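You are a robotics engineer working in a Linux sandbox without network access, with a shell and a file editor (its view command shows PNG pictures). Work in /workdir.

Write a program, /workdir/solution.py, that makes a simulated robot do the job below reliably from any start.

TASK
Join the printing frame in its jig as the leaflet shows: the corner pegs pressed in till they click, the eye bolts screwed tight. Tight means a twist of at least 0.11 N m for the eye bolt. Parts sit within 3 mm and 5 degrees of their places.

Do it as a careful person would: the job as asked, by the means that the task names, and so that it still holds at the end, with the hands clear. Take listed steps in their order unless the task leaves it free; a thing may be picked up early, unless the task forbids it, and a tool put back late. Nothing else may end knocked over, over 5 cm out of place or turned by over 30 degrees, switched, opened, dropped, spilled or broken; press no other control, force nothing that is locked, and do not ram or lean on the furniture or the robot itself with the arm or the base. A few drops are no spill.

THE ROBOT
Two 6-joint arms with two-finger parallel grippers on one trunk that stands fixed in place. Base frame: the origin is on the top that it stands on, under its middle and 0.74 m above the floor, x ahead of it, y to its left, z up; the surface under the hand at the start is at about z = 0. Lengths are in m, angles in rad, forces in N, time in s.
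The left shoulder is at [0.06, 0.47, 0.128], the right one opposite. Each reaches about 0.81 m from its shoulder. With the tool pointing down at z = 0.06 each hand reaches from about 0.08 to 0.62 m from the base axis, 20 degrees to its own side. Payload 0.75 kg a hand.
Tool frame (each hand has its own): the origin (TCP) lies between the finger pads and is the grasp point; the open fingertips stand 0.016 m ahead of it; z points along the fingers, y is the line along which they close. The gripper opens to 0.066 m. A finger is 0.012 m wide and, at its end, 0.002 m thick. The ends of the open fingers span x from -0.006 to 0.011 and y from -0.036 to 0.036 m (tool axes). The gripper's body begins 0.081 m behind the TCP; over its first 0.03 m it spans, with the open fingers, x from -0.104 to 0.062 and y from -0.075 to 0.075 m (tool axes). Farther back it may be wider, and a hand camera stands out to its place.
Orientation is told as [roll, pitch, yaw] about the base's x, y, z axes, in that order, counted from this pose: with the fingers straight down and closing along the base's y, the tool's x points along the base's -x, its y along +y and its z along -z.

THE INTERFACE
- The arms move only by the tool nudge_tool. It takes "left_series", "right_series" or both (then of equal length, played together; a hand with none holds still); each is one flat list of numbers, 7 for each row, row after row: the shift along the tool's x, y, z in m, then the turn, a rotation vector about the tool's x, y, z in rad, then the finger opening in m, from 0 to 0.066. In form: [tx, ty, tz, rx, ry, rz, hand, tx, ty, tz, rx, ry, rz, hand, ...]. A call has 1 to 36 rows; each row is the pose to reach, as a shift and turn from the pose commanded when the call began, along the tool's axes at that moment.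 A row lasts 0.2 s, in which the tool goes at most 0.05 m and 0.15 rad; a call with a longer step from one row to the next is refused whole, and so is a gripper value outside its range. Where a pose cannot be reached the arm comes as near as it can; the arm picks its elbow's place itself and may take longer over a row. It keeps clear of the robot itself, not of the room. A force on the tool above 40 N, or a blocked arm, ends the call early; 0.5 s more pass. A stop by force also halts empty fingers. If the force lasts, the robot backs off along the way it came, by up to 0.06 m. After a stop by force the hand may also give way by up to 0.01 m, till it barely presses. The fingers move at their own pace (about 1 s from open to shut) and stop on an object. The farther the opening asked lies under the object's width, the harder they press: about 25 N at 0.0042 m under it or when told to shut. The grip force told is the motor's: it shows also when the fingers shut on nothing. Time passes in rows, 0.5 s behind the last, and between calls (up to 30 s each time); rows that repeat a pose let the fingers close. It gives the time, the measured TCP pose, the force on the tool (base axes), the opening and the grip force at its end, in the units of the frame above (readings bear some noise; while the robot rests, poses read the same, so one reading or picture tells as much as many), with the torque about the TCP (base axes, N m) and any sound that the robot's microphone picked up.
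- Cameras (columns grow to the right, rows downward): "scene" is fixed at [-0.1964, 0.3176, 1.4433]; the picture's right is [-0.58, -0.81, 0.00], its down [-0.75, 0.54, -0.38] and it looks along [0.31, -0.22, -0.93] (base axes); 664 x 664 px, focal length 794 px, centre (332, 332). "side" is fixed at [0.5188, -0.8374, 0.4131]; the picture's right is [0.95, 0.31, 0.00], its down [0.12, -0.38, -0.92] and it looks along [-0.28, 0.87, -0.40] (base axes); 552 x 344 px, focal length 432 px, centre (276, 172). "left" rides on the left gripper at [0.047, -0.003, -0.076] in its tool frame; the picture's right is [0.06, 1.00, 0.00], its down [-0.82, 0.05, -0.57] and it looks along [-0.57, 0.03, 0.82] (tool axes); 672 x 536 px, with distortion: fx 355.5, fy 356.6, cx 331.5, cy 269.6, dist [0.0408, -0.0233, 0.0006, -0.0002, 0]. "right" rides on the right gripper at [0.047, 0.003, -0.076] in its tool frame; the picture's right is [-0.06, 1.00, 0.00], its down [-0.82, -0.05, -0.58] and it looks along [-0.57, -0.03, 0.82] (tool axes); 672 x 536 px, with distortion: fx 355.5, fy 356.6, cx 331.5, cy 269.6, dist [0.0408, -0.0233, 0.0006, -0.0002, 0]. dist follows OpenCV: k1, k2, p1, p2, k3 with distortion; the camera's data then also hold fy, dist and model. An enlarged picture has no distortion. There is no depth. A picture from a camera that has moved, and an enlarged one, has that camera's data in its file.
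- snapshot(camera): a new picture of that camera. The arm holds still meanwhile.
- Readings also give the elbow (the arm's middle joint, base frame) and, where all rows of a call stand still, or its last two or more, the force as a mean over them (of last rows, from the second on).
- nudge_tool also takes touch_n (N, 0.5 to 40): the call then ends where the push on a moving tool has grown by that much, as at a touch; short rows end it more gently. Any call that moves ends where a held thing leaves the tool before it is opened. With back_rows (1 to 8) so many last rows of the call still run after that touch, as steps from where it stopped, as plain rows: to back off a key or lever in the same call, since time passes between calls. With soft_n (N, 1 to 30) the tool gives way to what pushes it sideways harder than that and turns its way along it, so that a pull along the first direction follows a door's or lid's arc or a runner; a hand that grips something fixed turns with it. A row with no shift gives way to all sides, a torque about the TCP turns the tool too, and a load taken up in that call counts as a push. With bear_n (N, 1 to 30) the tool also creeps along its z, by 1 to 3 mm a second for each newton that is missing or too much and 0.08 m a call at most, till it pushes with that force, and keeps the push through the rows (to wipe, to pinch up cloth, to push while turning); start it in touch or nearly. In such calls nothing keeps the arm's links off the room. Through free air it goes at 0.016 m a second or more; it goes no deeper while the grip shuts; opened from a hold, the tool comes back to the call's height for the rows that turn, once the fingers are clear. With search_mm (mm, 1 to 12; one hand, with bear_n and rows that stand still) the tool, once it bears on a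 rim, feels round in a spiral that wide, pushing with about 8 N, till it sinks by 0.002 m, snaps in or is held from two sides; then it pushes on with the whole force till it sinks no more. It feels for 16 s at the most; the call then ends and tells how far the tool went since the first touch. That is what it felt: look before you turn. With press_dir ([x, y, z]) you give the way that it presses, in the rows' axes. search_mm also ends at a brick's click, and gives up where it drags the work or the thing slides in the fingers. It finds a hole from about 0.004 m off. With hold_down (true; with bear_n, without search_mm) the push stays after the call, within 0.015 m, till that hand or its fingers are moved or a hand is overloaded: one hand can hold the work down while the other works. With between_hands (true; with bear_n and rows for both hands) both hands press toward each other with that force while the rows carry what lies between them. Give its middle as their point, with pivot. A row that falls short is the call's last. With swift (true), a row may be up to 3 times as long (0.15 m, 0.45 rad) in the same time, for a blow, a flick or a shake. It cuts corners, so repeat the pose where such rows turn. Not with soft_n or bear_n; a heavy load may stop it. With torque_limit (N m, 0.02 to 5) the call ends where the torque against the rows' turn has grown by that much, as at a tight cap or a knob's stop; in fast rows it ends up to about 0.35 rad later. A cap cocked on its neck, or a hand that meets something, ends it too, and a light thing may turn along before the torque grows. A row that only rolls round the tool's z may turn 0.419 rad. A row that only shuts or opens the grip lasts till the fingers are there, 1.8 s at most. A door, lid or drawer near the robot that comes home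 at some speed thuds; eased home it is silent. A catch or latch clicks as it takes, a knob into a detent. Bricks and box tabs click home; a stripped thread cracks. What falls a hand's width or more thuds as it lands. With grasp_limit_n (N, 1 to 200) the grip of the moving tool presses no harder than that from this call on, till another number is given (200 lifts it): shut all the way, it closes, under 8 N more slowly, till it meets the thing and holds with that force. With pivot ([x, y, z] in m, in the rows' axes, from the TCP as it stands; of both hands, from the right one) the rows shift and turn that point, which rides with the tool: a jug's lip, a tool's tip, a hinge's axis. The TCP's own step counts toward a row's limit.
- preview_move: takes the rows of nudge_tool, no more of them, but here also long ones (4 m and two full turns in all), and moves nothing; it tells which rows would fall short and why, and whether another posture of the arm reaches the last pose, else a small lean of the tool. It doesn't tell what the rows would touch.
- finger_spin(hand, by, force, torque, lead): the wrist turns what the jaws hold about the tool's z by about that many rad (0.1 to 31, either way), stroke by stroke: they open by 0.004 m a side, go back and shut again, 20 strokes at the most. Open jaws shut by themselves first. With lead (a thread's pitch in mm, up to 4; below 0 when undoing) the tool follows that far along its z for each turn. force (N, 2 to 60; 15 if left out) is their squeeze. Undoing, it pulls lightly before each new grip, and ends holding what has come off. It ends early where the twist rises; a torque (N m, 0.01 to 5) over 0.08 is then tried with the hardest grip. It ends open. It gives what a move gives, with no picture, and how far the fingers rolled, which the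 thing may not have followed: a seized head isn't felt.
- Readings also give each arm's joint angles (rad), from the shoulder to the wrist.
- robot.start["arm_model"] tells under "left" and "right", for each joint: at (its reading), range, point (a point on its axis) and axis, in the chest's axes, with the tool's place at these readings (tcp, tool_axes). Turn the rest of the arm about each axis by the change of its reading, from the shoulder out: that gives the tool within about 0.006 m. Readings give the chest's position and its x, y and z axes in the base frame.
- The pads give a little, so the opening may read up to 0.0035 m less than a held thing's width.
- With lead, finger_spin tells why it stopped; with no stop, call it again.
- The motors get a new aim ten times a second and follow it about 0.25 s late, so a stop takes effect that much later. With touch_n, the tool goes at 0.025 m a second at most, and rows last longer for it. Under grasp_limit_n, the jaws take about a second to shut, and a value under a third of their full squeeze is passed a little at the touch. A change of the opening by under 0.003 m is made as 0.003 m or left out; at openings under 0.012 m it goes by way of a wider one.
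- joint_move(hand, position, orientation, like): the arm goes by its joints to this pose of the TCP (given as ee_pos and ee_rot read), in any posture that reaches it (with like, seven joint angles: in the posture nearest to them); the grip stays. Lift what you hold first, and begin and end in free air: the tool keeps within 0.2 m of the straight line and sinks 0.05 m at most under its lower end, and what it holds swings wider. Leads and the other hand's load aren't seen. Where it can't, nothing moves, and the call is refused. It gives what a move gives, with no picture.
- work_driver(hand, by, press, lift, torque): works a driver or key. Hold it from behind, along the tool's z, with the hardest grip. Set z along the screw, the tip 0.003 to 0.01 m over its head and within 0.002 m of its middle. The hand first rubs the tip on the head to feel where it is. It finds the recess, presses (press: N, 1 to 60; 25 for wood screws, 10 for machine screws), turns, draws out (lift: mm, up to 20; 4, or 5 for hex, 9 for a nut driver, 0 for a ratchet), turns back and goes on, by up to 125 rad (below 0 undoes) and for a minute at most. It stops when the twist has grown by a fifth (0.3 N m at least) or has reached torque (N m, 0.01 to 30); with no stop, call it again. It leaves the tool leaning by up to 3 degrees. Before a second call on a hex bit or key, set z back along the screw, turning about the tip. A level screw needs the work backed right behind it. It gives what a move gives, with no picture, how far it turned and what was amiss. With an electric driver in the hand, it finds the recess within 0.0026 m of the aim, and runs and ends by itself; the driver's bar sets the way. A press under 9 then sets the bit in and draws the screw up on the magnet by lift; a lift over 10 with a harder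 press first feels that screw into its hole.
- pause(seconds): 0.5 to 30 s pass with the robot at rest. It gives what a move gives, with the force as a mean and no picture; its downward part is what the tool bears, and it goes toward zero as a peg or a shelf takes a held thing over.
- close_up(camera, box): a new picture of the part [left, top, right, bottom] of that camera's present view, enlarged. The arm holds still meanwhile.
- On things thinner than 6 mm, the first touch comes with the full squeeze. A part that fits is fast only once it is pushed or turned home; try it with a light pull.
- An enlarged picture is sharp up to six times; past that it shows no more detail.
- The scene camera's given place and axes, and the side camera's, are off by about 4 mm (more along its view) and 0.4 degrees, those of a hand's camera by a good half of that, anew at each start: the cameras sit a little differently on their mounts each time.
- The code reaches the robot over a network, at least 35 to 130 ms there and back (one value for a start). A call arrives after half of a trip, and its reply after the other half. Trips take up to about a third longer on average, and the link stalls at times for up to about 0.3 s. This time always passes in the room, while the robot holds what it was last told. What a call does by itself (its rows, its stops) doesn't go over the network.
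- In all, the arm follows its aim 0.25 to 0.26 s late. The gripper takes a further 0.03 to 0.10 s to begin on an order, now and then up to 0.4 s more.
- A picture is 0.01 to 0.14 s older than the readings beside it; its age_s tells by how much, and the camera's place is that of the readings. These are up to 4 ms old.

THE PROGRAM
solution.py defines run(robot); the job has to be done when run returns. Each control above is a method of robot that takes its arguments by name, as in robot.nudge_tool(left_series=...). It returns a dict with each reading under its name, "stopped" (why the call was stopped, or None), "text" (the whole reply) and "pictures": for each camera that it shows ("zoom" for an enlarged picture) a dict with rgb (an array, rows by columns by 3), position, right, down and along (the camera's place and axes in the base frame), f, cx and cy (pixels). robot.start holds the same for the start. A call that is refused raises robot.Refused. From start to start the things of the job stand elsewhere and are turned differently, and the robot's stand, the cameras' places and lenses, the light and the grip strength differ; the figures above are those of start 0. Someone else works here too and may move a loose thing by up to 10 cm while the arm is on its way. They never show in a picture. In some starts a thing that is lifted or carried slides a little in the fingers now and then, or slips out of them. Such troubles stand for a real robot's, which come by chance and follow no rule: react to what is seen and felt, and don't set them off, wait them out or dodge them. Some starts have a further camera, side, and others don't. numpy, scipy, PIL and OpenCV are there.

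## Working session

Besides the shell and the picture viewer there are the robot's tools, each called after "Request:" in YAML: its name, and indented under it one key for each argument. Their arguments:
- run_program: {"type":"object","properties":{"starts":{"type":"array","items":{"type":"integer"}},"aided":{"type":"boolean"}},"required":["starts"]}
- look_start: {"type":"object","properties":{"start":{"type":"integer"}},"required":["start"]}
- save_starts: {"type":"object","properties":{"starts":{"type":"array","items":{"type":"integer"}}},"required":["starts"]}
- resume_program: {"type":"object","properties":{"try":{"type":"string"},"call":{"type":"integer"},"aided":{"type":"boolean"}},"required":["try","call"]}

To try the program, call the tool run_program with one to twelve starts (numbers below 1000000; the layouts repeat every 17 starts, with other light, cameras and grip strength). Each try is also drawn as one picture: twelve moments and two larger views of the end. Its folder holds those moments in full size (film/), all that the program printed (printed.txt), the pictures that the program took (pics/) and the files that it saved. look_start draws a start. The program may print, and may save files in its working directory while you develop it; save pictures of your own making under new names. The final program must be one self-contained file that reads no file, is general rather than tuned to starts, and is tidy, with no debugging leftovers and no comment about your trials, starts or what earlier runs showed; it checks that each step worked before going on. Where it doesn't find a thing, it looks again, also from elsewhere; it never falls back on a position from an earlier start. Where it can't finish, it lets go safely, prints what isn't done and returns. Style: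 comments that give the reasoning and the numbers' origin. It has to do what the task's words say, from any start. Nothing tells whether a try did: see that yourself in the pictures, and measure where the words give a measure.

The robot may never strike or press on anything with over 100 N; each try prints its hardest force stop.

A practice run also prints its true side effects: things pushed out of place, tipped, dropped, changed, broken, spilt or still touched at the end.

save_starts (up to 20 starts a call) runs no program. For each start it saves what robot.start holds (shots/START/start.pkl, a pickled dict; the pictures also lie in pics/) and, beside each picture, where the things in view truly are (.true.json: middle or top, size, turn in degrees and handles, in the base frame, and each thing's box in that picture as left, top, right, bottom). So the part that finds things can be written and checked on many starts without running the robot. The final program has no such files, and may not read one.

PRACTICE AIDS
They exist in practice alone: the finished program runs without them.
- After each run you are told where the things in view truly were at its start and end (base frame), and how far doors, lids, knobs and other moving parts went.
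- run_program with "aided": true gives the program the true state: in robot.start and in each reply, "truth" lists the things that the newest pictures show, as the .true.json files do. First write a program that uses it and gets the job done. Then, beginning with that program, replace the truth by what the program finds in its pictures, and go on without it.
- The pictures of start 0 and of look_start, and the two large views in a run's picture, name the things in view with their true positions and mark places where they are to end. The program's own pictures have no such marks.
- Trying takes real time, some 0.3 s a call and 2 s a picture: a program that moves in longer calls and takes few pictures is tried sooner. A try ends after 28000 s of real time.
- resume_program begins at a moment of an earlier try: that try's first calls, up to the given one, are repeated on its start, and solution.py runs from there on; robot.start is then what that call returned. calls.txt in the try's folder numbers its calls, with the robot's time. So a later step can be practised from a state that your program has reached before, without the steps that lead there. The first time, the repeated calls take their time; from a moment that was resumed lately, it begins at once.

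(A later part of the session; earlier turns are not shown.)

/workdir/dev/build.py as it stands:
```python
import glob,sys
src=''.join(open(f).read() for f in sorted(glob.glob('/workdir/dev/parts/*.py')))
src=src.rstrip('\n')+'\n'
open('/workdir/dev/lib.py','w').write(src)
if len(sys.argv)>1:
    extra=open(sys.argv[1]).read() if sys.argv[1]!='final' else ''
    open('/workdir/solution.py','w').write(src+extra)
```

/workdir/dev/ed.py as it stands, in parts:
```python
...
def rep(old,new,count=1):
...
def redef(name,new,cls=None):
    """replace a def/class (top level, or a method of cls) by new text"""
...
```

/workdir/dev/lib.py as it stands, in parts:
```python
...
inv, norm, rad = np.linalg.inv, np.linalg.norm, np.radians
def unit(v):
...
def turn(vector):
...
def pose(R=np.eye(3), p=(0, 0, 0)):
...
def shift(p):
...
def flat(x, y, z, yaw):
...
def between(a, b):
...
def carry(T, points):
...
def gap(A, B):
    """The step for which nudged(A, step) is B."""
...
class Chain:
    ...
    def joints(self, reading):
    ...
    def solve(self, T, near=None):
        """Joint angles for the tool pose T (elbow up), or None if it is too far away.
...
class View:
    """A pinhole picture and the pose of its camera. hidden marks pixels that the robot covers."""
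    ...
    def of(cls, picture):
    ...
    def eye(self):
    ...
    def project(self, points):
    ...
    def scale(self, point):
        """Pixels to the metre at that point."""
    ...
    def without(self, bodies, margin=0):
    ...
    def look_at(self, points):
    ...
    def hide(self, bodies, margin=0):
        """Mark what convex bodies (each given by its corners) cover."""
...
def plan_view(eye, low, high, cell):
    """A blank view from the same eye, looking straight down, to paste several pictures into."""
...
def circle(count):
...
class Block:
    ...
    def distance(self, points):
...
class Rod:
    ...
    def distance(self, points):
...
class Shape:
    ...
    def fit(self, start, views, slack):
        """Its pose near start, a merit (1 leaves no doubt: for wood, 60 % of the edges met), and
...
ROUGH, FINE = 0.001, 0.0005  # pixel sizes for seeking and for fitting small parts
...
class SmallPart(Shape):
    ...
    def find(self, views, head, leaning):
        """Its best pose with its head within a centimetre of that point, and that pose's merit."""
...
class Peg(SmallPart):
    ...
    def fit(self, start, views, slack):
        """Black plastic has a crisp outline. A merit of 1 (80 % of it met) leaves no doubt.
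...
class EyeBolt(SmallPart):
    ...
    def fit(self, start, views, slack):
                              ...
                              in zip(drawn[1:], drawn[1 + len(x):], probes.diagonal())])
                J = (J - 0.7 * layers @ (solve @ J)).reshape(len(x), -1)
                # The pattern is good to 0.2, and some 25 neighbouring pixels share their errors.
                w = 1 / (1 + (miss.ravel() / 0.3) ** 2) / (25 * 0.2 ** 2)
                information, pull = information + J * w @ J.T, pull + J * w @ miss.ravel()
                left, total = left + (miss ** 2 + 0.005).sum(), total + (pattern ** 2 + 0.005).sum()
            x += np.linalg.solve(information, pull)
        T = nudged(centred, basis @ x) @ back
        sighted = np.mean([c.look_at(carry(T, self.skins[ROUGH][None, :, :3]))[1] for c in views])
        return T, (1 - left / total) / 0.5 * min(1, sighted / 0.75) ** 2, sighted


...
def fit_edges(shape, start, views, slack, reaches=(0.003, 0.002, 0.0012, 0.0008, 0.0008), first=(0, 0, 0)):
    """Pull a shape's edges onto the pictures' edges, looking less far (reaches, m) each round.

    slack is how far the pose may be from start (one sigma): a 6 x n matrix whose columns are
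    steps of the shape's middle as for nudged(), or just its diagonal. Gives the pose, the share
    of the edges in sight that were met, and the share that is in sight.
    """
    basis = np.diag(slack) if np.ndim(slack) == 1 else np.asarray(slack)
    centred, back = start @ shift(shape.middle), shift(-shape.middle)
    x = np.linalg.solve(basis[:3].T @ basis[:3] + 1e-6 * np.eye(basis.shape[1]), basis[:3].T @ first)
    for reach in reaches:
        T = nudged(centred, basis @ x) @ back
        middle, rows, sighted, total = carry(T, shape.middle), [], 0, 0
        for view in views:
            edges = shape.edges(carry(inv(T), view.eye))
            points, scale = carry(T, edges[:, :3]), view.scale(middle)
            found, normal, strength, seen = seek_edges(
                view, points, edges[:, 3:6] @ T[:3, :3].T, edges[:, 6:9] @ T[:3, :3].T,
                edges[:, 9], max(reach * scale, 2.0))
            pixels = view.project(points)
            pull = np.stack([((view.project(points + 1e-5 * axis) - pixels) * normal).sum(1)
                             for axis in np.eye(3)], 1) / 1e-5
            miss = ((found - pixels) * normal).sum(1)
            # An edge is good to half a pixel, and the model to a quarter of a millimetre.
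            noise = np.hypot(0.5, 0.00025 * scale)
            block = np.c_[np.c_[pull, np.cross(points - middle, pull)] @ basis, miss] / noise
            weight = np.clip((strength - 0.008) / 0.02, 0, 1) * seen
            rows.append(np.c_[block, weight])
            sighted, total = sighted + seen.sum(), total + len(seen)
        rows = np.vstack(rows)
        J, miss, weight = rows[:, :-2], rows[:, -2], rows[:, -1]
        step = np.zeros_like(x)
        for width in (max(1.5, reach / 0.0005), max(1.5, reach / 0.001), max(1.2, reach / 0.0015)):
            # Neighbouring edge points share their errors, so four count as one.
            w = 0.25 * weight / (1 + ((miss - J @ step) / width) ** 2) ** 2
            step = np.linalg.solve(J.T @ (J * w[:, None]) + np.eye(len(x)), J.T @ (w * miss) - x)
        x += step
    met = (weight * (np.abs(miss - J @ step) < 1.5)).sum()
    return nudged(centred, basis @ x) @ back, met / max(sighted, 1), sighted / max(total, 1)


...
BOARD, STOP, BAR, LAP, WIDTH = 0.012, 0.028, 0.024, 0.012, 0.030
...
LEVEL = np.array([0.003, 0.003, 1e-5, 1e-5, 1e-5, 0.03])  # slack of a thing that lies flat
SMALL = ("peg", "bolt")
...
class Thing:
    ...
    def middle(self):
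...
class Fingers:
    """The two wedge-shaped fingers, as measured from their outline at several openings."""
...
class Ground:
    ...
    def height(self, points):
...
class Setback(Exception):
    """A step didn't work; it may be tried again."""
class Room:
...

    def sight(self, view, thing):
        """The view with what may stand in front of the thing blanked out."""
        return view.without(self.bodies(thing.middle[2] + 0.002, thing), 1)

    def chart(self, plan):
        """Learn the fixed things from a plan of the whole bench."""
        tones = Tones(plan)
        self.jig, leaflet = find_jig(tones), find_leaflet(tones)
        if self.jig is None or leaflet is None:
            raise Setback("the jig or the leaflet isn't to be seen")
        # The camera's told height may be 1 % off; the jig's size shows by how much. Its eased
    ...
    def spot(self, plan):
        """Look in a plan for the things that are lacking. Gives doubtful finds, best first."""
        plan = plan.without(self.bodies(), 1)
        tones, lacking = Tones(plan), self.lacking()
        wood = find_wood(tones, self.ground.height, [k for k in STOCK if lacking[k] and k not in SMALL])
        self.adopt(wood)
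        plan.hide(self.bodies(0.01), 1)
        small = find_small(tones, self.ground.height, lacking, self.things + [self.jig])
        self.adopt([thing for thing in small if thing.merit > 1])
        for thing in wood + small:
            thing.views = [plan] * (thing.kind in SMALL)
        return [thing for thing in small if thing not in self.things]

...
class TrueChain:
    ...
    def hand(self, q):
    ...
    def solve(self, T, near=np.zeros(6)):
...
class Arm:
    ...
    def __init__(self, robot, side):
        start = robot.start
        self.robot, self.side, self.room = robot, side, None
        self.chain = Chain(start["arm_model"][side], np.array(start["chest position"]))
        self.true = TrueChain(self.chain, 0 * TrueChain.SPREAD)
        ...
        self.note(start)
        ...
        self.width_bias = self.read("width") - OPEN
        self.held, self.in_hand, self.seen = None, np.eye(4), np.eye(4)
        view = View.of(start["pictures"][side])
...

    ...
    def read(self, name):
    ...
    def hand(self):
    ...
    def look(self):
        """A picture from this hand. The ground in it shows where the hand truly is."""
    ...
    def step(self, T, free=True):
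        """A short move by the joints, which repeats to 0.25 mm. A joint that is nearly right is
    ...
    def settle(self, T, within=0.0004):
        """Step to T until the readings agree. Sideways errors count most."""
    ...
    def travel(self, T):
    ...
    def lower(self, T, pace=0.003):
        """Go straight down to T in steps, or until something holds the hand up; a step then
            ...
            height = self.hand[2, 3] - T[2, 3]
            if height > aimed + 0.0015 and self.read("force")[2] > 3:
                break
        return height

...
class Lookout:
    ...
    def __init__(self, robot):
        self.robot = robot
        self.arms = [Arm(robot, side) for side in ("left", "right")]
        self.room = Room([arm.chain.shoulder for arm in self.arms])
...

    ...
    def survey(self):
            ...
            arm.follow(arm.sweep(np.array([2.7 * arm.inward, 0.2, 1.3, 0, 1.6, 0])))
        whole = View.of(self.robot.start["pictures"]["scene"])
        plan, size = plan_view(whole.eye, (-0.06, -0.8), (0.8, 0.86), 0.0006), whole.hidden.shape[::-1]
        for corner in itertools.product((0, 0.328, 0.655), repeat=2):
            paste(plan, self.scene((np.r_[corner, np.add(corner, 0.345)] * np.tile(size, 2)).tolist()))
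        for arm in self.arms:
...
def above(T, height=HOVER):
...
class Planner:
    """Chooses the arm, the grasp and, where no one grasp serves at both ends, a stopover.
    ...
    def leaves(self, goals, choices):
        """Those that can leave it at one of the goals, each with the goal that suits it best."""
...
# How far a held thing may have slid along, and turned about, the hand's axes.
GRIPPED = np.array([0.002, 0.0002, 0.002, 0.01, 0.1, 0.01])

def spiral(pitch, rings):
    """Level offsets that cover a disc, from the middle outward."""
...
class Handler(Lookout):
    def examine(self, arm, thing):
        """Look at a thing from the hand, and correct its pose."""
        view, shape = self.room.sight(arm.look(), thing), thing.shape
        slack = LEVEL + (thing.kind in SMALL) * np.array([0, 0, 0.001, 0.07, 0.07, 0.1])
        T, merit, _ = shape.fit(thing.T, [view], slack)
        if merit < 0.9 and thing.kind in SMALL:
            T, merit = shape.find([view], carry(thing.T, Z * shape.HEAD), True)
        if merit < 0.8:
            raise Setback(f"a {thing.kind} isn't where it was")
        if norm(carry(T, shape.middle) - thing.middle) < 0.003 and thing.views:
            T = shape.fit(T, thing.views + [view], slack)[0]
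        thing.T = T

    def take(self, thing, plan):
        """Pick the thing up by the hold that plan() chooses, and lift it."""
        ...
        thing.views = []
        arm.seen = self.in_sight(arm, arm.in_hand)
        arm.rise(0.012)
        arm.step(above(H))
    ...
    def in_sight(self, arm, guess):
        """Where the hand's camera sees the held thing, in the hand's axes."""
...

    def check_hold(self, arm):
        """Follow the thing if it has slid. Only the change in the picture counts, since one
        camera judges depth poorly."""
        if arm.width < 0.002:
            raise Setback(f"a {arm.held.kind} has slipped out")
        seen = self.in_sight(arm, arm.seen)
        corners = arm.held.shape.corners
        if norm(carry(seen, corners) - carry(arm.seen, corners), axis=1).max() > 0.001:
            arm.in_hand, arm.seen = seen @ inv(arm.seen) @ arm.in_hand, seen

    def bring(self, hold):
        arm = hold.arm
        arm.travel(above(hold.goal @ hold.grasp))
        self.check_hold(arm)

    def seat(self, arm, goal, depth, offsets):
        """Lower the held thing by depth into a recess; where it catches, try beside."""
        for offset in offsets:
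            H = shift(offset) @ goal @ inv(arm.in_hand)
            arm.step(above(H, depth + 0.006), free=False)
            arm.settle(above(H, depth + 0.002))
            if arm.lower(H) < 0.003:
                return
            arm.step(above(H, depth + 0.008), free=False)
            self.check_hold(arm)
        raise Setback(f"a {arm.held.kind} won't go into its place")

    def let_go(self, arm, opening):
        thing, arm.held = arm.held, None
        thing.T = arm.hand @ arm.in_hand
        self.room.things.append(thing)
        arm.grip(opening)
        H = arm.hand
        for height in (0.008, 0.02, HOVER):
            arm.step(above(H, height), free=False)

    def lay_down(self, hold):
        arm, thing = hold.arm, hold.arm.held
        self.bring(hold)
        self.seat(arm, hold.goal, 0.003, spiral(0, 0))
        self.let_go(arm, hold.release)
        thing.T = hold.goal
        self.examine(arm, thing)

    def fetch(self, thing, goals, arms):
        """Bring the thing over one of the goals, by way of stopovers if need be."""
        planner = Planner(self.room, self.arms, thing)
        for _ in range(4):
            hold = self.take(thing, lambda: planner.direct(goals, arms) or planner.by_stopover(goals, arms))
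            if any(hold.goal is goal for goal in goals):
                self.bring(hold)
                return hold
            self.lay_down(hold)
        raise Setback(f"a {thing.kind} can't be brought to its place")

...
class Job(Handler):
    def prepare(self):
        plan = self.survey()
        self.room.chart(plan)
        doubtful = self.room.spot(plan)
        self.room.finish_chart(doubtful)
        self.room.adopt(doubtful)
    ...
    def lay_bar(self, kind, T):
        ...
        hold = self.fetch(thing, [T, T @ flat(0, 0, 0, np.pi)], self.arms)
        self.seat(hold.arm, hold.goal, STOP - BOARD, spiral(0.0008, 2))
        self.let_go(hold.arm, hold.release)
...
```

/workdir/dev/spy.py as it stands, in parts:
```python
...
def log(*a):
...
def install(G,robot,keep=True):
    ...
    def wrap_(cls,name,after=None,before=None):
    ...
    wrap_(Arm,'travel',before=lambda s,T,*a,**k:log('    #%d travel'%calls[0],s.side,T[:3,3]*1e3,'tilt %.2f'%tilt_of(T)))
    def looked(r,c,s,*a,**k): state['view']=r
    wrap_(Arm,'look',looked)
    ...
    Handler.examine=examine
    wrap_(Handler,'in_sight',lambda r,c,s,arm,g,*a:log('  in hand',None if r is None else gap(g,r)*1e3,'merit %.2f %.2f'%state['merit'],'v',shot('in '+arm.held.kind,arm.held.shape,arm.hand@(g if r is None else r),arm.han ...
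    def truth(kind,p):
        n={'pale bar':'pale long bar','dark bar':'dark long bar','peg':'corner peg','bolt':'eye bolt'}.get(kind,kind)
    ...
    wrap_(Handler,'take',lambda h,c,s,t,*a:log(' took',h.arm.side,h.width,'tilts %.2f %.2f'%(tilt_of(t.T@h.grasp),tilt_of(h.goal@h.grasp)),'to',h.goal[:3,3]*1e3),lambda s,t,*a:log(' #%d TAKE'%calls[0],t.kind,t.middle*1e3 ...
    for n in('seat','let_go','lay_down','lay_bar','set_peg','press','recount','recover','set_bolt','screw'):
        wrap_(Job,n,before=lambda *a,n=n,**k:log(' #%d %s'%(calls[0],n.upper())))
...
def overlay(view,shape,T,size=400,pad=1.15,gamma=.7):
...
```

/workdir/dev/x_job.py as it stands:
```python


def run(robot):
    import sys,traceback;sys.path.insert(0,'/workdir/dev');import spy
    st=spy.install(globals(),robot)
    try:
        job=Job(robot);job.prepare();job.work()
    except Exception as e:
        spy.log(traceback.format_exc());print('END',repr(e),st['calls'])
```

```bash
cd /workdir/dev; ./py - <<'EOF'
from ed import *
rep("middle, rows, sighted, total = carry(T, shape.middle), [], 0, 0","middle, rows, sighted, share = carry(T, shape.middle), [], 0, 0")
rep("sighted, total = sighted + seen.sum(), total + len(seen)","sighted, share = sighted + seen.sum(), max(share, seen.mean())")
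rep("met / max(sighted, 1), sighted / max(total, 1)","met / max(sighted, 1), share")
rep("of the edges in sight that were met, and the share that is in sight.","of the edges in sight that were met, and the share that is in sight in the best view.")
rep("sighted = np.mean([c.look_at(carry(T, self.skins[ROUGH][None, :, :3]))[1] for c in views])","sighted = max(view.look_at(carry(T, self.skins[ROUGH][None, :, :3]))[1].mean() for view in views)")
redef('bodies','''
    def bodies(self, above=0.0, things=None):
        """Convex parts of everything, or of these things, as far as they rise above that height.
        The jig's board counts as ground."""
        bodies = [body for t in ([self.jig] + self.fixed + self.things if things is None else things)
                  for body in t.bodies()[t is self.jig:]]
        return [np.maximum(body, (-9, -9, above)) for body in bodies if body[:, 2].max() > above]
''','Room')
redef('sight','''
    def sight(self, view, thing):
        """The view with what may stand in front of the thing blanked out."""
        points = carry(thing.T, thing.shape.balls[::3, :3])
        steps = np.geomspace(0.004, norm(view.eye - thing.middle), 30)[:, None]
        rays = points + steps[..., None] * unit(view.eye - points)
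        others = [t for t in [self.jig] + self.fixed + self.things
                  if t is not thing and (t.distance(rays) < 0.004 + 0.1 * steps).any()]
        return view.without(self.bodies(thing.middle[2] + 0.002, others), 1)
''','Room')
redef('scene','''
    def scene(self, box, margin):
        """A part of the scene camera's view, enlarged, with the arms and that margin blanked out."""
        view = View.of(self.robot.close_up(camera="scene", box=box.tolist())["pictures"]["zoom"])
        view.T[:3, 3] = self.whole.eye
        for arm in self.arms:
            balls = arm.balls(arm.q)
            view.hide([ball[:3] + circle(10) * (1.1 * ball[3] + margin) for ball in balls if ball[3]])
            view.hide([carry(arm.hand, body) for body in Fingers(arm.width).bodies()],
                      int(margin * view.scale(arm.hand[:3, 3])))
        return view

    def views(self, arm, thing):
        """The thing as the hand's camera and the scene camera see it; each mends the other's
        poor sense of depth. A box of 112 pixels is enlarged six times."""
        size = self.whole.hidden.shape[::-1]
        half = max(56, (thing.shape.radius + 0.02) * self.whole.scale(thing.middle))
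        centre = np.clip(self.whole.project(thing.middle), half, np.subtract(size, half))
        return [self.room.sight(view, thing)
                for view in (arm.look(), self.scene(np.r_[centre - half, centre + half], 0.0015))]
''','Lookout')
rep('''        whole = View.of(self.robot.start["pictures"]["scene"])
        plan, size = plan_view(whole.eye, (-0.06, -0.8), (0.8, 0.86), 0.0006), whole.hidden.shape[::-1]
''','''        plan = plan_view(self.whole.eye, (-0.06, -0.8), (0.8, 0.86), 0.0006)
        size = np.tile(self.whole.hidden.shape[::-1], 2)
''')
rep("self.scene((np.r_[corner, np.add(corner, 0.345)] * np.tile(size, 2)).tolist())","self.scene(np.r_[corner, np.add(corner, 0.345)] * size, 0.022)")
rep('''        self.robot = robot
        self.arms =''','''        self.robot, self.whole = robot, View.of(robot.start["pictures"]["scene"])
        self.arms =''')
rep("        self.room.chart(plan)\n","        self.room.chart(plan)\n        self.whole.T[:3, 3] = plan.eye\n")
rep('''if height > aimed + 0.0015 and self.read("force")[2] > 3:''','''if (height - aimed) / 0.002 + self.read("force")[2] / 6 > 2:''')
rep("self.held, self.in_hand, self.seen = None, np.eye(4), np.eye(4)","self.held, self.in_hand = None, np.eye(4)")
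rep("GRIPPED = np.array([0.002, 0.0002, 0.002, 0.01, 0.1, 0.01])","GRIPPED = np.array([0.003, 0.0007, 0.003, 0.02, 0.1, 0.02])")
rep("        arm.seen = self.in_sight(arm, arm.in_hand)\n","")
rep("thing.views = [plan] * (thing.kind in SMALL)","thing.views = [plan]")
redef('examine','''
    def examine(self, arm, thing):
        """Look at a thing that rests, and correct its pose."""
        views, shape = self.views(arm, thing), thing.shape
        slack = LEVEL + (thing.kind in SMALL) * np.array([0, 0, 0.001, 0.07, 0.07, 0.1])
        T, merit, _ = shape.fit(thing.T, views, slack)
        if merit < 0.9 and thing.kind in SMALL:
            T, merit = shape.find(views, carry(thing.T, Z * shape.HEAD), True)
        if merit < 0.8:
            raise Setback(f"a {thing.kind} isn't where it was")
        if norm(carry(T, shape.middle) - thing.middle) < 0.003 and thing.views and thing.kind in SMALL:
            T = shape.fit(T, thing.views + views, slack)[0]
        thing.T = T
''','Handler')
redef('in_sight','','Handler')
redef('check_hold','''
    def check_hold(self, arm):
        """See how the held thing sits now: it may have slid down or tipped between the fingers."""
        thing, shape = arm.held, arm.held.shape
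        if arm.width < 0.002:
            raise Setback(f"a {thing.kind} has slipped out")
        thing.T = arm.hand @ arm.in_hand
        views = self.views(arm, thing)
        H, fits = arm.hand, []
        axes, lever = H[:3, :3].T, thing.middle - H[:3, 3]
        basis = np.block([[axes, 0 * axes], [np.cross(axes, lever), axes]]).T * GRIPPED
        for tip, drop in itertools.product((0, 0.07, -0.07, 0.15, -0.15, 0.25, -0.25), (0, 0.004, 0.008)):
            start = above(H, -drop) @ pose(turn(Y * tip * (1 + (thing.kind in SMALL)))) @ arm.in_hand
            fits.append(shape.fit(start, views, basis))
            if fits[0][1] > (0.95 if thing.kind in SMALL else 1.4):
                break
        thing.T, thing.merit, _ = shape.fit(max(fits, key=lambda fit: fit[1])[0], views, basis)
        arm.in_hand = inv(H) @ thing.T
''','Handler')
redef('bring','''
    def bring(self, hold):
        """Carry the held thing over its goal, the right way up even if it has tipped in the hand."""
        arm = hold.arm
        for _ in range(3):
            arm.travel(above(hold.goal @ hold.grasp))
            self.check_hold(arm)
            hold = hold._replace(grasp=inv(arm.in_hand))
            if between(arm.held.T[:3, 2], hold.goal[:3, 2]) < 0.06:
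                return
            if not list(Planner(self.room, self.arms, arm.held).leaves([hold.goal], [hold])):
                break
        raise Setback(f"a {arm.held.kind} has tipped in the fingers")
''','Handler')
redef('seat','''
    def seat(self, arm, goal, depth, offsets):
        """Lower the held thing by depth into a recess; where it catches, try beside."""
        for offset in offsets:
            H = shift(offset) @ goal @ inv(arm.in_hand)
            if norm(gap(arm.hand, H)[3:]) > 0.15:
                break
            arm.step(above(H, depth + 0.007), free=False)
            arm.settle(above(H, depth + 0.003), 0.0006)
            if arm.lower(H) < 0.003:
                return
            arm.step(above(H, depth + 0.008), free=False)
            self.check_hold(arm)
        raise Setback(f"a {arm.held.kind} won't go into its place")

    def seat_bar(self, arm, goal):
        """Lower a bar between the jig's stops, which leave it a millimetre all round.

        Where one end catches, the bar tips in the fingers; it is then eased toward its low end,
        and the caught end is tried to either side. Pressed down, it comes level by itself.
        """
        R, place = (goal @ inv(arm.in_hand))[:3, :3], goal

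        def hand_at(T):
            return pose(T[:3, :3] @ goal[:3, :3].T @ R, (T @ inv(arm.in_hand))[:3, 3])

        arm.step(above(hand_at(goal), STOP - BOARD + 0.008))
        arm.settle(above(hand_at(goal), STOP - BOARD + 0.003), 0.0006)
        for aside in np.array([0, 1, -1, 2, -2, 0, 1, -1, 3, -3, 0]) * 0.0008:
            left = arm.lower(above(hand_at(place), -0.001))
            self.check_hold(arm)
            slope = arm.held.T[2, 0]
            if arm.held.T[2, 3] - goal[2, 3] < 0.003 and abs(slope) < 0.025:
                return
            high = np.sign(slope) * (abs(slope) > 0.025)  # which end is up
            place = goal @ flat(-0.0012 * high, aside / (1 + abs(high)), 0, high * aside / 0.18)
            arm.step(above(hand_at(place), left + 0.003), free=False)
        raise Setback(f"a {arm.held.kind} won't go into the jig")
''','Handler')
rep("self.seat(hold.arm, hold.goal, STOP - BOARD, spiral(0.0008, 2))","self.seat_bar(hold.arm, hold.goal)")
s=open('spy.py').read()
a=s.index("    def looked(");b=s.index("    def truth(")
s=s[:a]+'''    wrap_(Lookout,'views',lambda r,c,*a,**k:state.update(views=r))
    def shot(tag,shape,T,T0,arm):
        vs=state['views'];N[0]+=1;im=np.vstack([overlay(v,shape,T,300,1.25) for v in vs])
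        cv2.putText(im,'%d %s'%(N[0],tag),(3,14),0,.45,(255,255,0));cv2.imwrite('v/%03d.jpg'%N[0],im[...,::-1])
        if keep: pickle.dump(dict(tag=tag,views=[(cv2.imencode('.png',v.rgb)[1],cv2.imencode('.png',v.hidden)[1],v.focal,v.centre,v.T) for v in vs],T=T,T0=T0,H=arm.hand,w=arm.width),open('v/%03d.pkl'%N[0],'wb'))
        return N[0]
    for c in(Shape,Peg,EyeBolt): wrap_(c,'fit',lambda r,c,*a,**k:state.update(merit=r[1:],n=state.get('n',0)+1))
    def examine(s,arm,t,*a,f=Handler.examine,**k):
        T0=t.T;state['n']=0
        try: return f(s,arm,t,*a,**k)
        finally: log('  examine',t.kind,gap(T0@shift(t.shape.middle),t.T@shift(t.shape.middle))*1e3,'merit %.2f %.2f'%state['merit'],'n',state['n'],'v',shot('ex '+t.kind,t.shape,t.T,T0,arm))
    Handler.examine=examine
    def pre(s,arm,*a): state['n']=0;return arm.in_hand
    wrap_(Handler,'check_hold',lambda r,g,s,arm,*a:log('  in hand',gap(np.eye(4),arm.in_hand@inv(g))*1e3,'merit %.2f %.2f'%state['merit'],'n',state['n'],'v',shot('in '+arm.held.kind,arm.held.shape,arm.hand@arm.in_hand,arm.hand@g,arm)),pre)
    JF=open('joints.txt','w')
    wrap_(Arm,'step',lambda r,c,s,T,free=True:print(int(s.side=='left'),int(free),*['%.5f'%x for x in np.r_[c,s.true.solve(T,s.q),s.aim,s.q,s.chain.joints(s.read('joint angles')),s.trim.ravel(),s.read('force')]],file=JF,flush=True),lambda s,*a,**k:np.r_[s.q,s.aim])
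'''+s[b:]
s=s.replace("for n in('seat',","for n in('seat','seat_bar',")
open('spy.py','w').write(s)
EOF
cat > vs.py <<'EOF'
import sys,cv2,numpy as np,glob
ims=[]
for a in sys.argv[1:]:
    if 'start' in a: run=glob.glob('/workdir/runs/*'+a)[0];continue
    lo,hi=(a.split('-')*2)[:2] if '-' in a else (a,a)
    for k in range(int(lo),int(hi)+1):
        im=cv2.imread(run+'/v/%03d.jpg'%k)
        if im is not None: ims.append(im)
c=min(5,len(ims))
while len(ims)%c: ims.append(ims[0]*0)
cv2.imwrite('/tmp/a.png',np.vstack([np.hstack(ims[i:i+c]) for i in range(0,len(ims),c)]))
EOF
cat > lg <<'EOF'
#!/bin/bash
grep -v -e ' step ' -e innov -e ' travel ' /workdir/runs/*$1/log.txt | sed 's/  */ /g' | cut -c1-${2:-200}
EOF
chmod +x lg; ./py build.py x_job.py; ./py -c "import lib"
```

```text
(no output)
```

Request:
run_program:
  starts: [7,9]
  aided: true

```text
start 7: the program ran to its end; ended at 116 s after 62 calls; force stops 0; side effects: sf eye0 is still touched; picture: runs/020_start7/film.png
truly, at the start (base frame, m): pale long bar middle [0.225, 0.202, 0.012], turned 171.0 degrees; dark long bar middle [0.226, 0.29, 0.012], turned 170.0 degrees; short bar middle [0.134, -0.146, 0.012], turned 82.0 degrees; short bar middle [0.232, -0.254, 0.012], turned -65.0 degrees; corner peg middle [0.481, -0.197, 0.008], turned -38.0 degrees; corner peg middle [0.396, -0.324, 0.008], turned -56.0 degrees; corner peg middle [0.355, -0.452, 0.008], turned 134.0 degrees; corner peg middle [0.444, -0.312, 0.008], turned -167.0 degrees; eye bolt middle [0.411, 0.03, 0.019], turned 16.0 degrees; eye bolt middle [0.44, 0.434, 0.007], turned -57.0 degrees; frame leaflet middle [0.585, 0.102, 0.133], turned -84.0 degrees; peg holder middle [0.335, -0.37, 0.015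], turned -90.0 degrees; eye bolt holder middle [0.335, 0.37, 0.012], turned -90.0 degrees
truly, at the end (base frame, m): pale long bar middle [0.225, 0.202, 0.012], turned 171.0 degrees; dark long bar middle [0.226, 0.29, 0.012], turned 170.0 degrees; short bar middle [0.134, -0.146, 0.012], turned 82.0 degrees; short bar middle [0.232, -0.254, 0.012], turned -65.0 degrees; corner peg middle [0.481, -0.197, 0.008], turned -38.0 degrees; corner peg middle [0.396, -0.324, 0.008], turned -56.0 degrees; corner peg middle [0.355, -0.452, 0.008], turned 134.0 degrees; corner peg middle [0.444, -0.312, 0.008], turned -167.0 degrees; eye bolt middle [0.419, 0.198, 0.052], turned -14.0 degrees; eye bolt middle [0.44, 0.434, 0.007], turned -57.0 degrees; frame leaflet middle [0.585, 0.102, 0.133], turned -84.0 degrees; eye bolt holder middle [0.335, 0.37, 0.012], turned -90.0 degrees; peg holder middle [0.335, -0.37, 0.015], turned -90.0 degrees; lid middle [0.67, -0.61, 0.081], turned -80.0 degrees; empty brown ink tub middle [0.67, -0.61, 0.041], turned -80.0 degrees
END Setback('a bolt has tipped in the fingers') [62]

start 9: the program ran to its end; ended at 600 s after 563 calls; force stops 1, the hardest at 41 N; side effects: none; picture: runs/020_start9/film.png
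truly, at the start (base frame, m): pale long bar middle [0.118, 0.153, 0.012], turned -6.0 degrees; dark long bar middle [0.307, 0.26, 0.012], turned 0.0 degrees; short bar middle [0.508, -0.348, 0.012], turned 36.0 degrees; short bar middle [0.221, -0.297, 0.012], turned 169.0 degrees; corner peg middle [0.118, -0.206, 0.008], turned -72.0 degrees; corner peg middle [0.159, -0.35, 0.008], turned -136.0 degrees; corner peg middle [0.359, -0.28, 0.008], turned 0.0 degrees; corner peg middle [0.392, -0.504, 0.008], turned -31.0 degrees; eye bolt middle [0.173, 0.364, 0.007], turned -78.0 degrees; eye bolt middle [0.423, 0.048, 0.007], turned -52.0 degrees; frame leaflet middle [0.576, 0.049, 0.133], turned -94.0 degrees; peg holder middle [0.285, -0.42, 0.015], turned -90.0 degrees; eye bolt holder middle [0.285, 0.32, 0.012], turned -90.0 degrees
truly, at the end (base frame, m): pale long bar middle [0.211, -0.049, 0.024], turned -90.0 degrees; dark long bar middle [0.36, -0.049, 0.024], turned 90.0 degrees; short bar middle [0.286, -0.154, 0.024], turned -90.0 degrees; short bar middle [0.285, 0.056, 0.024], turned 90.0 degrees; corner peg middle [0.21, 0.056, 0.031], turned -50.0 degrees; corner peg middle [0.36, -0.154, 0.037], turned 143.0 degrees; corner peg middle [0.36, 0.056, 0.031], turned 172.0 degrees; corner peg middle [0.211, -0.154, 0.031], turned 129.0 degrees; eye bolt middle [0.173, 0.364, 0.007], turned -78.0 degrees; eye bolt middle [0.423, 0.048, 0.007], turned -52.0 degrees; eye bolt holder middle [0.285, 0.32, 0.012], turned -90.0 degrees; peg holder middle [0.285, -0.42, 0.015], turned -90.0 degrees; frame leaflet middle [0.576, 0.049, 0.133], turned -94.0 degrees
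```

```bash
cd /workdir/dev; ./lg 020_start7 | tail -12; ./lg 020_start9 330 | grep -v -e LET_GO -e 'grip [1-9]'; ./py vs.py 020_start7 1-3 020_start9 2 17-22
```

```text
 File "solution.py", line 1754, in clear_jig
 self.lay_down(self.take(thing, lambda: planner.by_stopover(goals, self.arms)))
 ~~~~~~~~~~~~~^^^^^^^^^^^^^^^^^^^^^^^^^^^^^^^^^^^^^^^^^^^^^^^^^^^^^^^^^^^^^^^^^
 File "/workdir/dev/spy.py", line 30, in g
 r=f(*a,**k)
 File "solution.py", line 1707, in lay_down
 self.bring(hold)
 ~~~~~~~~~~^^^^^^
 File "solution.py", line 1656, in bring
 raise Setback(f"a {arm.held.kind} has tipped in the fingers")
<run_path>.Setback: a bolt has tipped in the fingers

 #41 LAY_BAR
 #41 TAKE dark bar [299.8 266.9 12. ] cpu 14
 examine dark bar [-0.2 0. -0. 0. -0. -0.3] merit 1.60 0.59 n 1 v 1
 lower left 0.2
 #59 grip 0.0 -> 29.4 33.3 moved [-0.5 -0.5 -0.4 -4.1 2.1 -0.1]
 took left 0.03 tilts 0.25 0.25 to [353.5 -44. 12. ]
 in hand [ 0.1 -0.1 0.3 2.5 -4.6 -2. ] merit 1.55 0.71 n 2 v 2
 #65 SEAT_BAR
 lower left 0.8
 in hand [ 0.1 -0. -0.2 0.8 -1.4 -0.2] merit 1.58 0.59 n 2 v 3
 examine dark bar [ 0.7 -0.7 -0. 0. 0. 0.1] merit 1.59 0.61 n 1 v 4
 #84 LAY_BAR
 #84 TAKE pale bar [110.2 158.5 12. ] cpu 17
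 examine pale bar [-0.1 0.1 -0. 0. -0. 0. ] merit 1.60 0.67 n 1 v 5
 lower left 0.4
 #101 grip 0.0 -> 29.2 33.3 moved [ 0. -0.2 0. 1.1 -0.9 -5. ]
 took left 0.03 tilts 0.00 0.00 to [202.9 -44.6 12. ]
 in hand [-1. -0.1 -0.2 14.4 1.6 -2.6] merit 1.36 0.50 n 22 v 6
 #107 SEAT_BAR
 lower left 1.3
 in hand [ 0.7 0.1 0.5 -8.3 -3.4 2.4] merit 1.41 0.45 n 2 v 7
 examine pale bar [ 1.1 0. -0. 0. 0. -6. ] merit 1.43 0.55 n 1 v 8
 #130 LAY_BAR
 #130 TAKE short bar [ 215.1 -291.9 12. ] cpu 20
 examine short bar [ 0.1 0. -0. -0. 0. 0.3] merit 1.64 0.68 n 1 v 9
 lower left -0.4
 #149 grip 0.0 -> 29.0 33.4 moved [-0.3 0.6 0.7 1.6 -3.2 8.3]
 took right 0.03 tilts 0.25 0.25 to [277.9 61. 12. ]
 in hand [ -1.5 -0.2 1.2 -4.6 -8.4 -10.2] merit 1.48 0.62 n 2 v 10
 #155 SEAT_BAR
 lower left 9.3
 in hand [ 0.7 0.1 -0.9 -3.1 48.7 0.8] merit 1.64 0.57 n 2 v 11
 lower left 2.3
 in hand [ -0.1 -0. -0.1 4.8 -27.8 3.1] merit 1.67 0.30 n 2 v 12
 examine short bar [ 1. 0.6 0. 0. -0. -5.4] merit 1.65 0.40 n 1 v 13
 #183 LAY_BAR
 #183 TAKE short bar [ 502.3 -341.6 12. ] cpu 23
 examine short bar [ 0.3 -0.1 -0. -0. -0. 2. ] merit 1.65 0.71 n 1 v 14
 lower left 0.5
 #195 grip 0.0 -> 29.0 32.4 moved [-0.3 0.1 -0. 0.7 0.7 0. ]
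 took right 0.03 tilts 0.00 0.00 to [ 278.6 -149.6 12. ]
 in hand [ -0.8 -0.1 0.8 -16.9 -7.9 -8.7] merit 1.63 0.60 n 2 v 15
 #201 SEAT_BAR
 lower left 0.7
 in hand [ 0. 0.2 -0.3 -5.3 -3. 1.1] merit 1.65 0.34 n 2 v 16
 examine short bar [-0.4 0.9 -0. 0. -0. -1.5] merit 1.67 0.49 n 1 v 17
 #220 SET_PEG
 #220 TAKE peg [ 353.6 -274.1 7.7] cpu 26
 examine peg [ 0.2 -0.1 -0.9 0.3 -16.7 2.5] merit 1.24 1.00 n 2 v 18
 lower left -0.0
 #234 grip 0.0 -> 16.4 32.7 moved [ 0. -0.3 0.1 0. -0. 0. ]
 took right 0.018 tilts 0.67 0.69 to [353.9 61.5 26. ]
 in hand [ -0.3 -0.3 1. 16.5 32.3 -15.8] merit 1.23 0.69 n 2 v 19
 #240 SEAT
 lower left 8.8
 in hand [ 0.1 0. -0.1 -0.1 -3.7 0.1] merit 1.23 0.69 n 2 v 20
 lower left 8.6
 in hand [ 0. 0. -0. -1.1 -0.4 1. ] merit 1.23 0.69 n 2 v 21
 lower left 9.1
 in hand [-0. 0. 0. 0. 0.9 -0. ] merit 1.25 0.69 n 2 v 22
 lower left 9.2
 in hand [ 0. -0. 0. -1.6 -0.3 1.4] merit 1.23 0.69 n 2 v 23
 lower left 9.3
 in hand [ 0. 0. -0. -0.4 -1.6 0.3] merit 1.25 0.69 n 2 v 24
 lower left 8.8
 in hand [ 0.1 -0. -0.1 -2. 0.7 1.7] merit 1.25 0.69 n 2 v 25
 lower left 2.9
 #313 PRESS
 lower left 14.9
 TEXT#322 left joints allow a turn about the tool's z of: [3.84, -2.094] heard: snap
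 #325 SET_PEG
 #325 TAKE peg [ 111.5 -201.3 7.8] cpu 33
 examine peg [ 0. 0. -0.4 10.7 -4.5 3.5] merit 1.18 1.00 n 2 v 26
 lower left -0.1
 #342 grip 0.0 -> 16.4 33.6 moved [-0.1 -0.5 -0.3 -0. -0. -0. ]
 took right 0.018 tilts 0.54 0.85 to [203.9 61.7 26. ]
 in hand [ 0.1 -0.2 -1.2 -3. -24.2 2.5] merit 0.96 0.66 n 2 v 27
 #348 SEAT
 lower left 3.1
 in hand [ 0.4 -0. 0.4 -5.3 32.6 5.7] merit 1.04 0.69 n 2 v 28
 lower left 2.5
 #378 PRESS
 lower left 13.4
 TEXT#387 left joints allow a turn about the tool's z of: [4.189, -1.745] heard: snap
 #390 SET_PEG
 #390 TAKE peg [ 153.1 -345.7 7.8] cpu 38
 examine peg [-0. 0. 0.1 0.3 -5. 1.6] merit 1.19 1.00 n 2 v 29
 lower left 0.2
 #403 grip 0.0 -> 16.4 32.4 moved [ 0.3 -0.3 -0.5 3.3 2.6 -4. ]
 took right 0.018 tilts 0.65 0.73 to [ 353.2 -148.5 26. ]
 in hand [-0.2 -0.2 1.2 -0.5 -2. -0.4] merit 1.25 0.71 n 2 v 30
 #409 SEAT
 lower left 8.6
 in hand [ 0.1 0. -0.2 1.3 -8.4 -1.1] merit 1.25 0.71 n 2 v 31
 lower left 9.5
 in hand [-0.1 -0. 0.2 -0.3 6.5 0.3] merit 1.24 0.71 n 2 v 32
 lower left 9.4
 in hand [ 0. -0. -0.1 -0.3 -1.3 0.2] merit 1.24 0.71 n 2 v 33
 lower left 9.5
 in hand [ 0. -0. -0. 0.4 1. -0.3] merit 1.20 0.71 n 2 v 34
 lower left 9.3
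 in hand [-0.1 -0. 0.1 -0.1 3.7 0.1] merit 1.25 0.71 n 2 v 35
 lower left 2.5
 #466 PRESS
 lower left 15.0
 TEXT#473 right joints allow a turn about the tool's z of: [2.269, -3.665]
 #476 SET_PEG
 #476 TAKE peg [ 387.5 -497.9 7.8] cpu 45
 examine peg [ 0.2 -0.2 -0.9 -0.9 -2. 2.5] merit 1.20 1.00 n 2 v 36
 lower left 0.2
 #496 grip 0.0 -> 16.4 33.2 moved [ 0. -0. 0.1 -0. -0. 0. ]
 took right 0.018 tilts 0.55 0.79 to [ 203.2 -148.9 26. ]
 in hand [-0.3 -0.3 0.5 6.8 46.6 -8.5] merit 1.25 0.68 n 2 v 37
 #502 SEAT
 lower left 9.9
 in hand [ 0. 0. -0. 0.2 1.6 -0.1] merit 1.25 0.69 n 2 v 38
 lower left 9.9
 in hand [ 0. 0. -0. -0.1 0.4 0.2] merit 1.25 0.69 n 2 v 39
 lower left 9.5
 in hand [ 0. 0. -0.1 -0.4 0. 0.4] merit 1.25 0.69 n 2 v 40
 lower left 9.5
 in hand [-0. 0. 0. 0.1 0.6 -0.1] merit 1.25 0.68 n 2 v 41
 lower left 8.3
 in hand [ 0. -0. -0. -0.3 -0.1 0.3] merit 1.25 0.69 n 2 v 42
 lower left 2.3
 #553 PRESS
 lower left 13.8
 TEXT#560 right joints allow a turn about the tool's z of: [1.92, -4.014] heard: snap stops so far: 1, the hardest at 41 N stopped in row 9 (right hand): the force on the tool passed its limit at 41 N (the readings are from after the stop); the commanded pose is now the measured one[ WARN:0@0.015] global loadsave.cpp:275 findDecoder imread_('/workdir/runs/020_start7/v/003.jpg'): can't open/read file: check file path/integrity
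```

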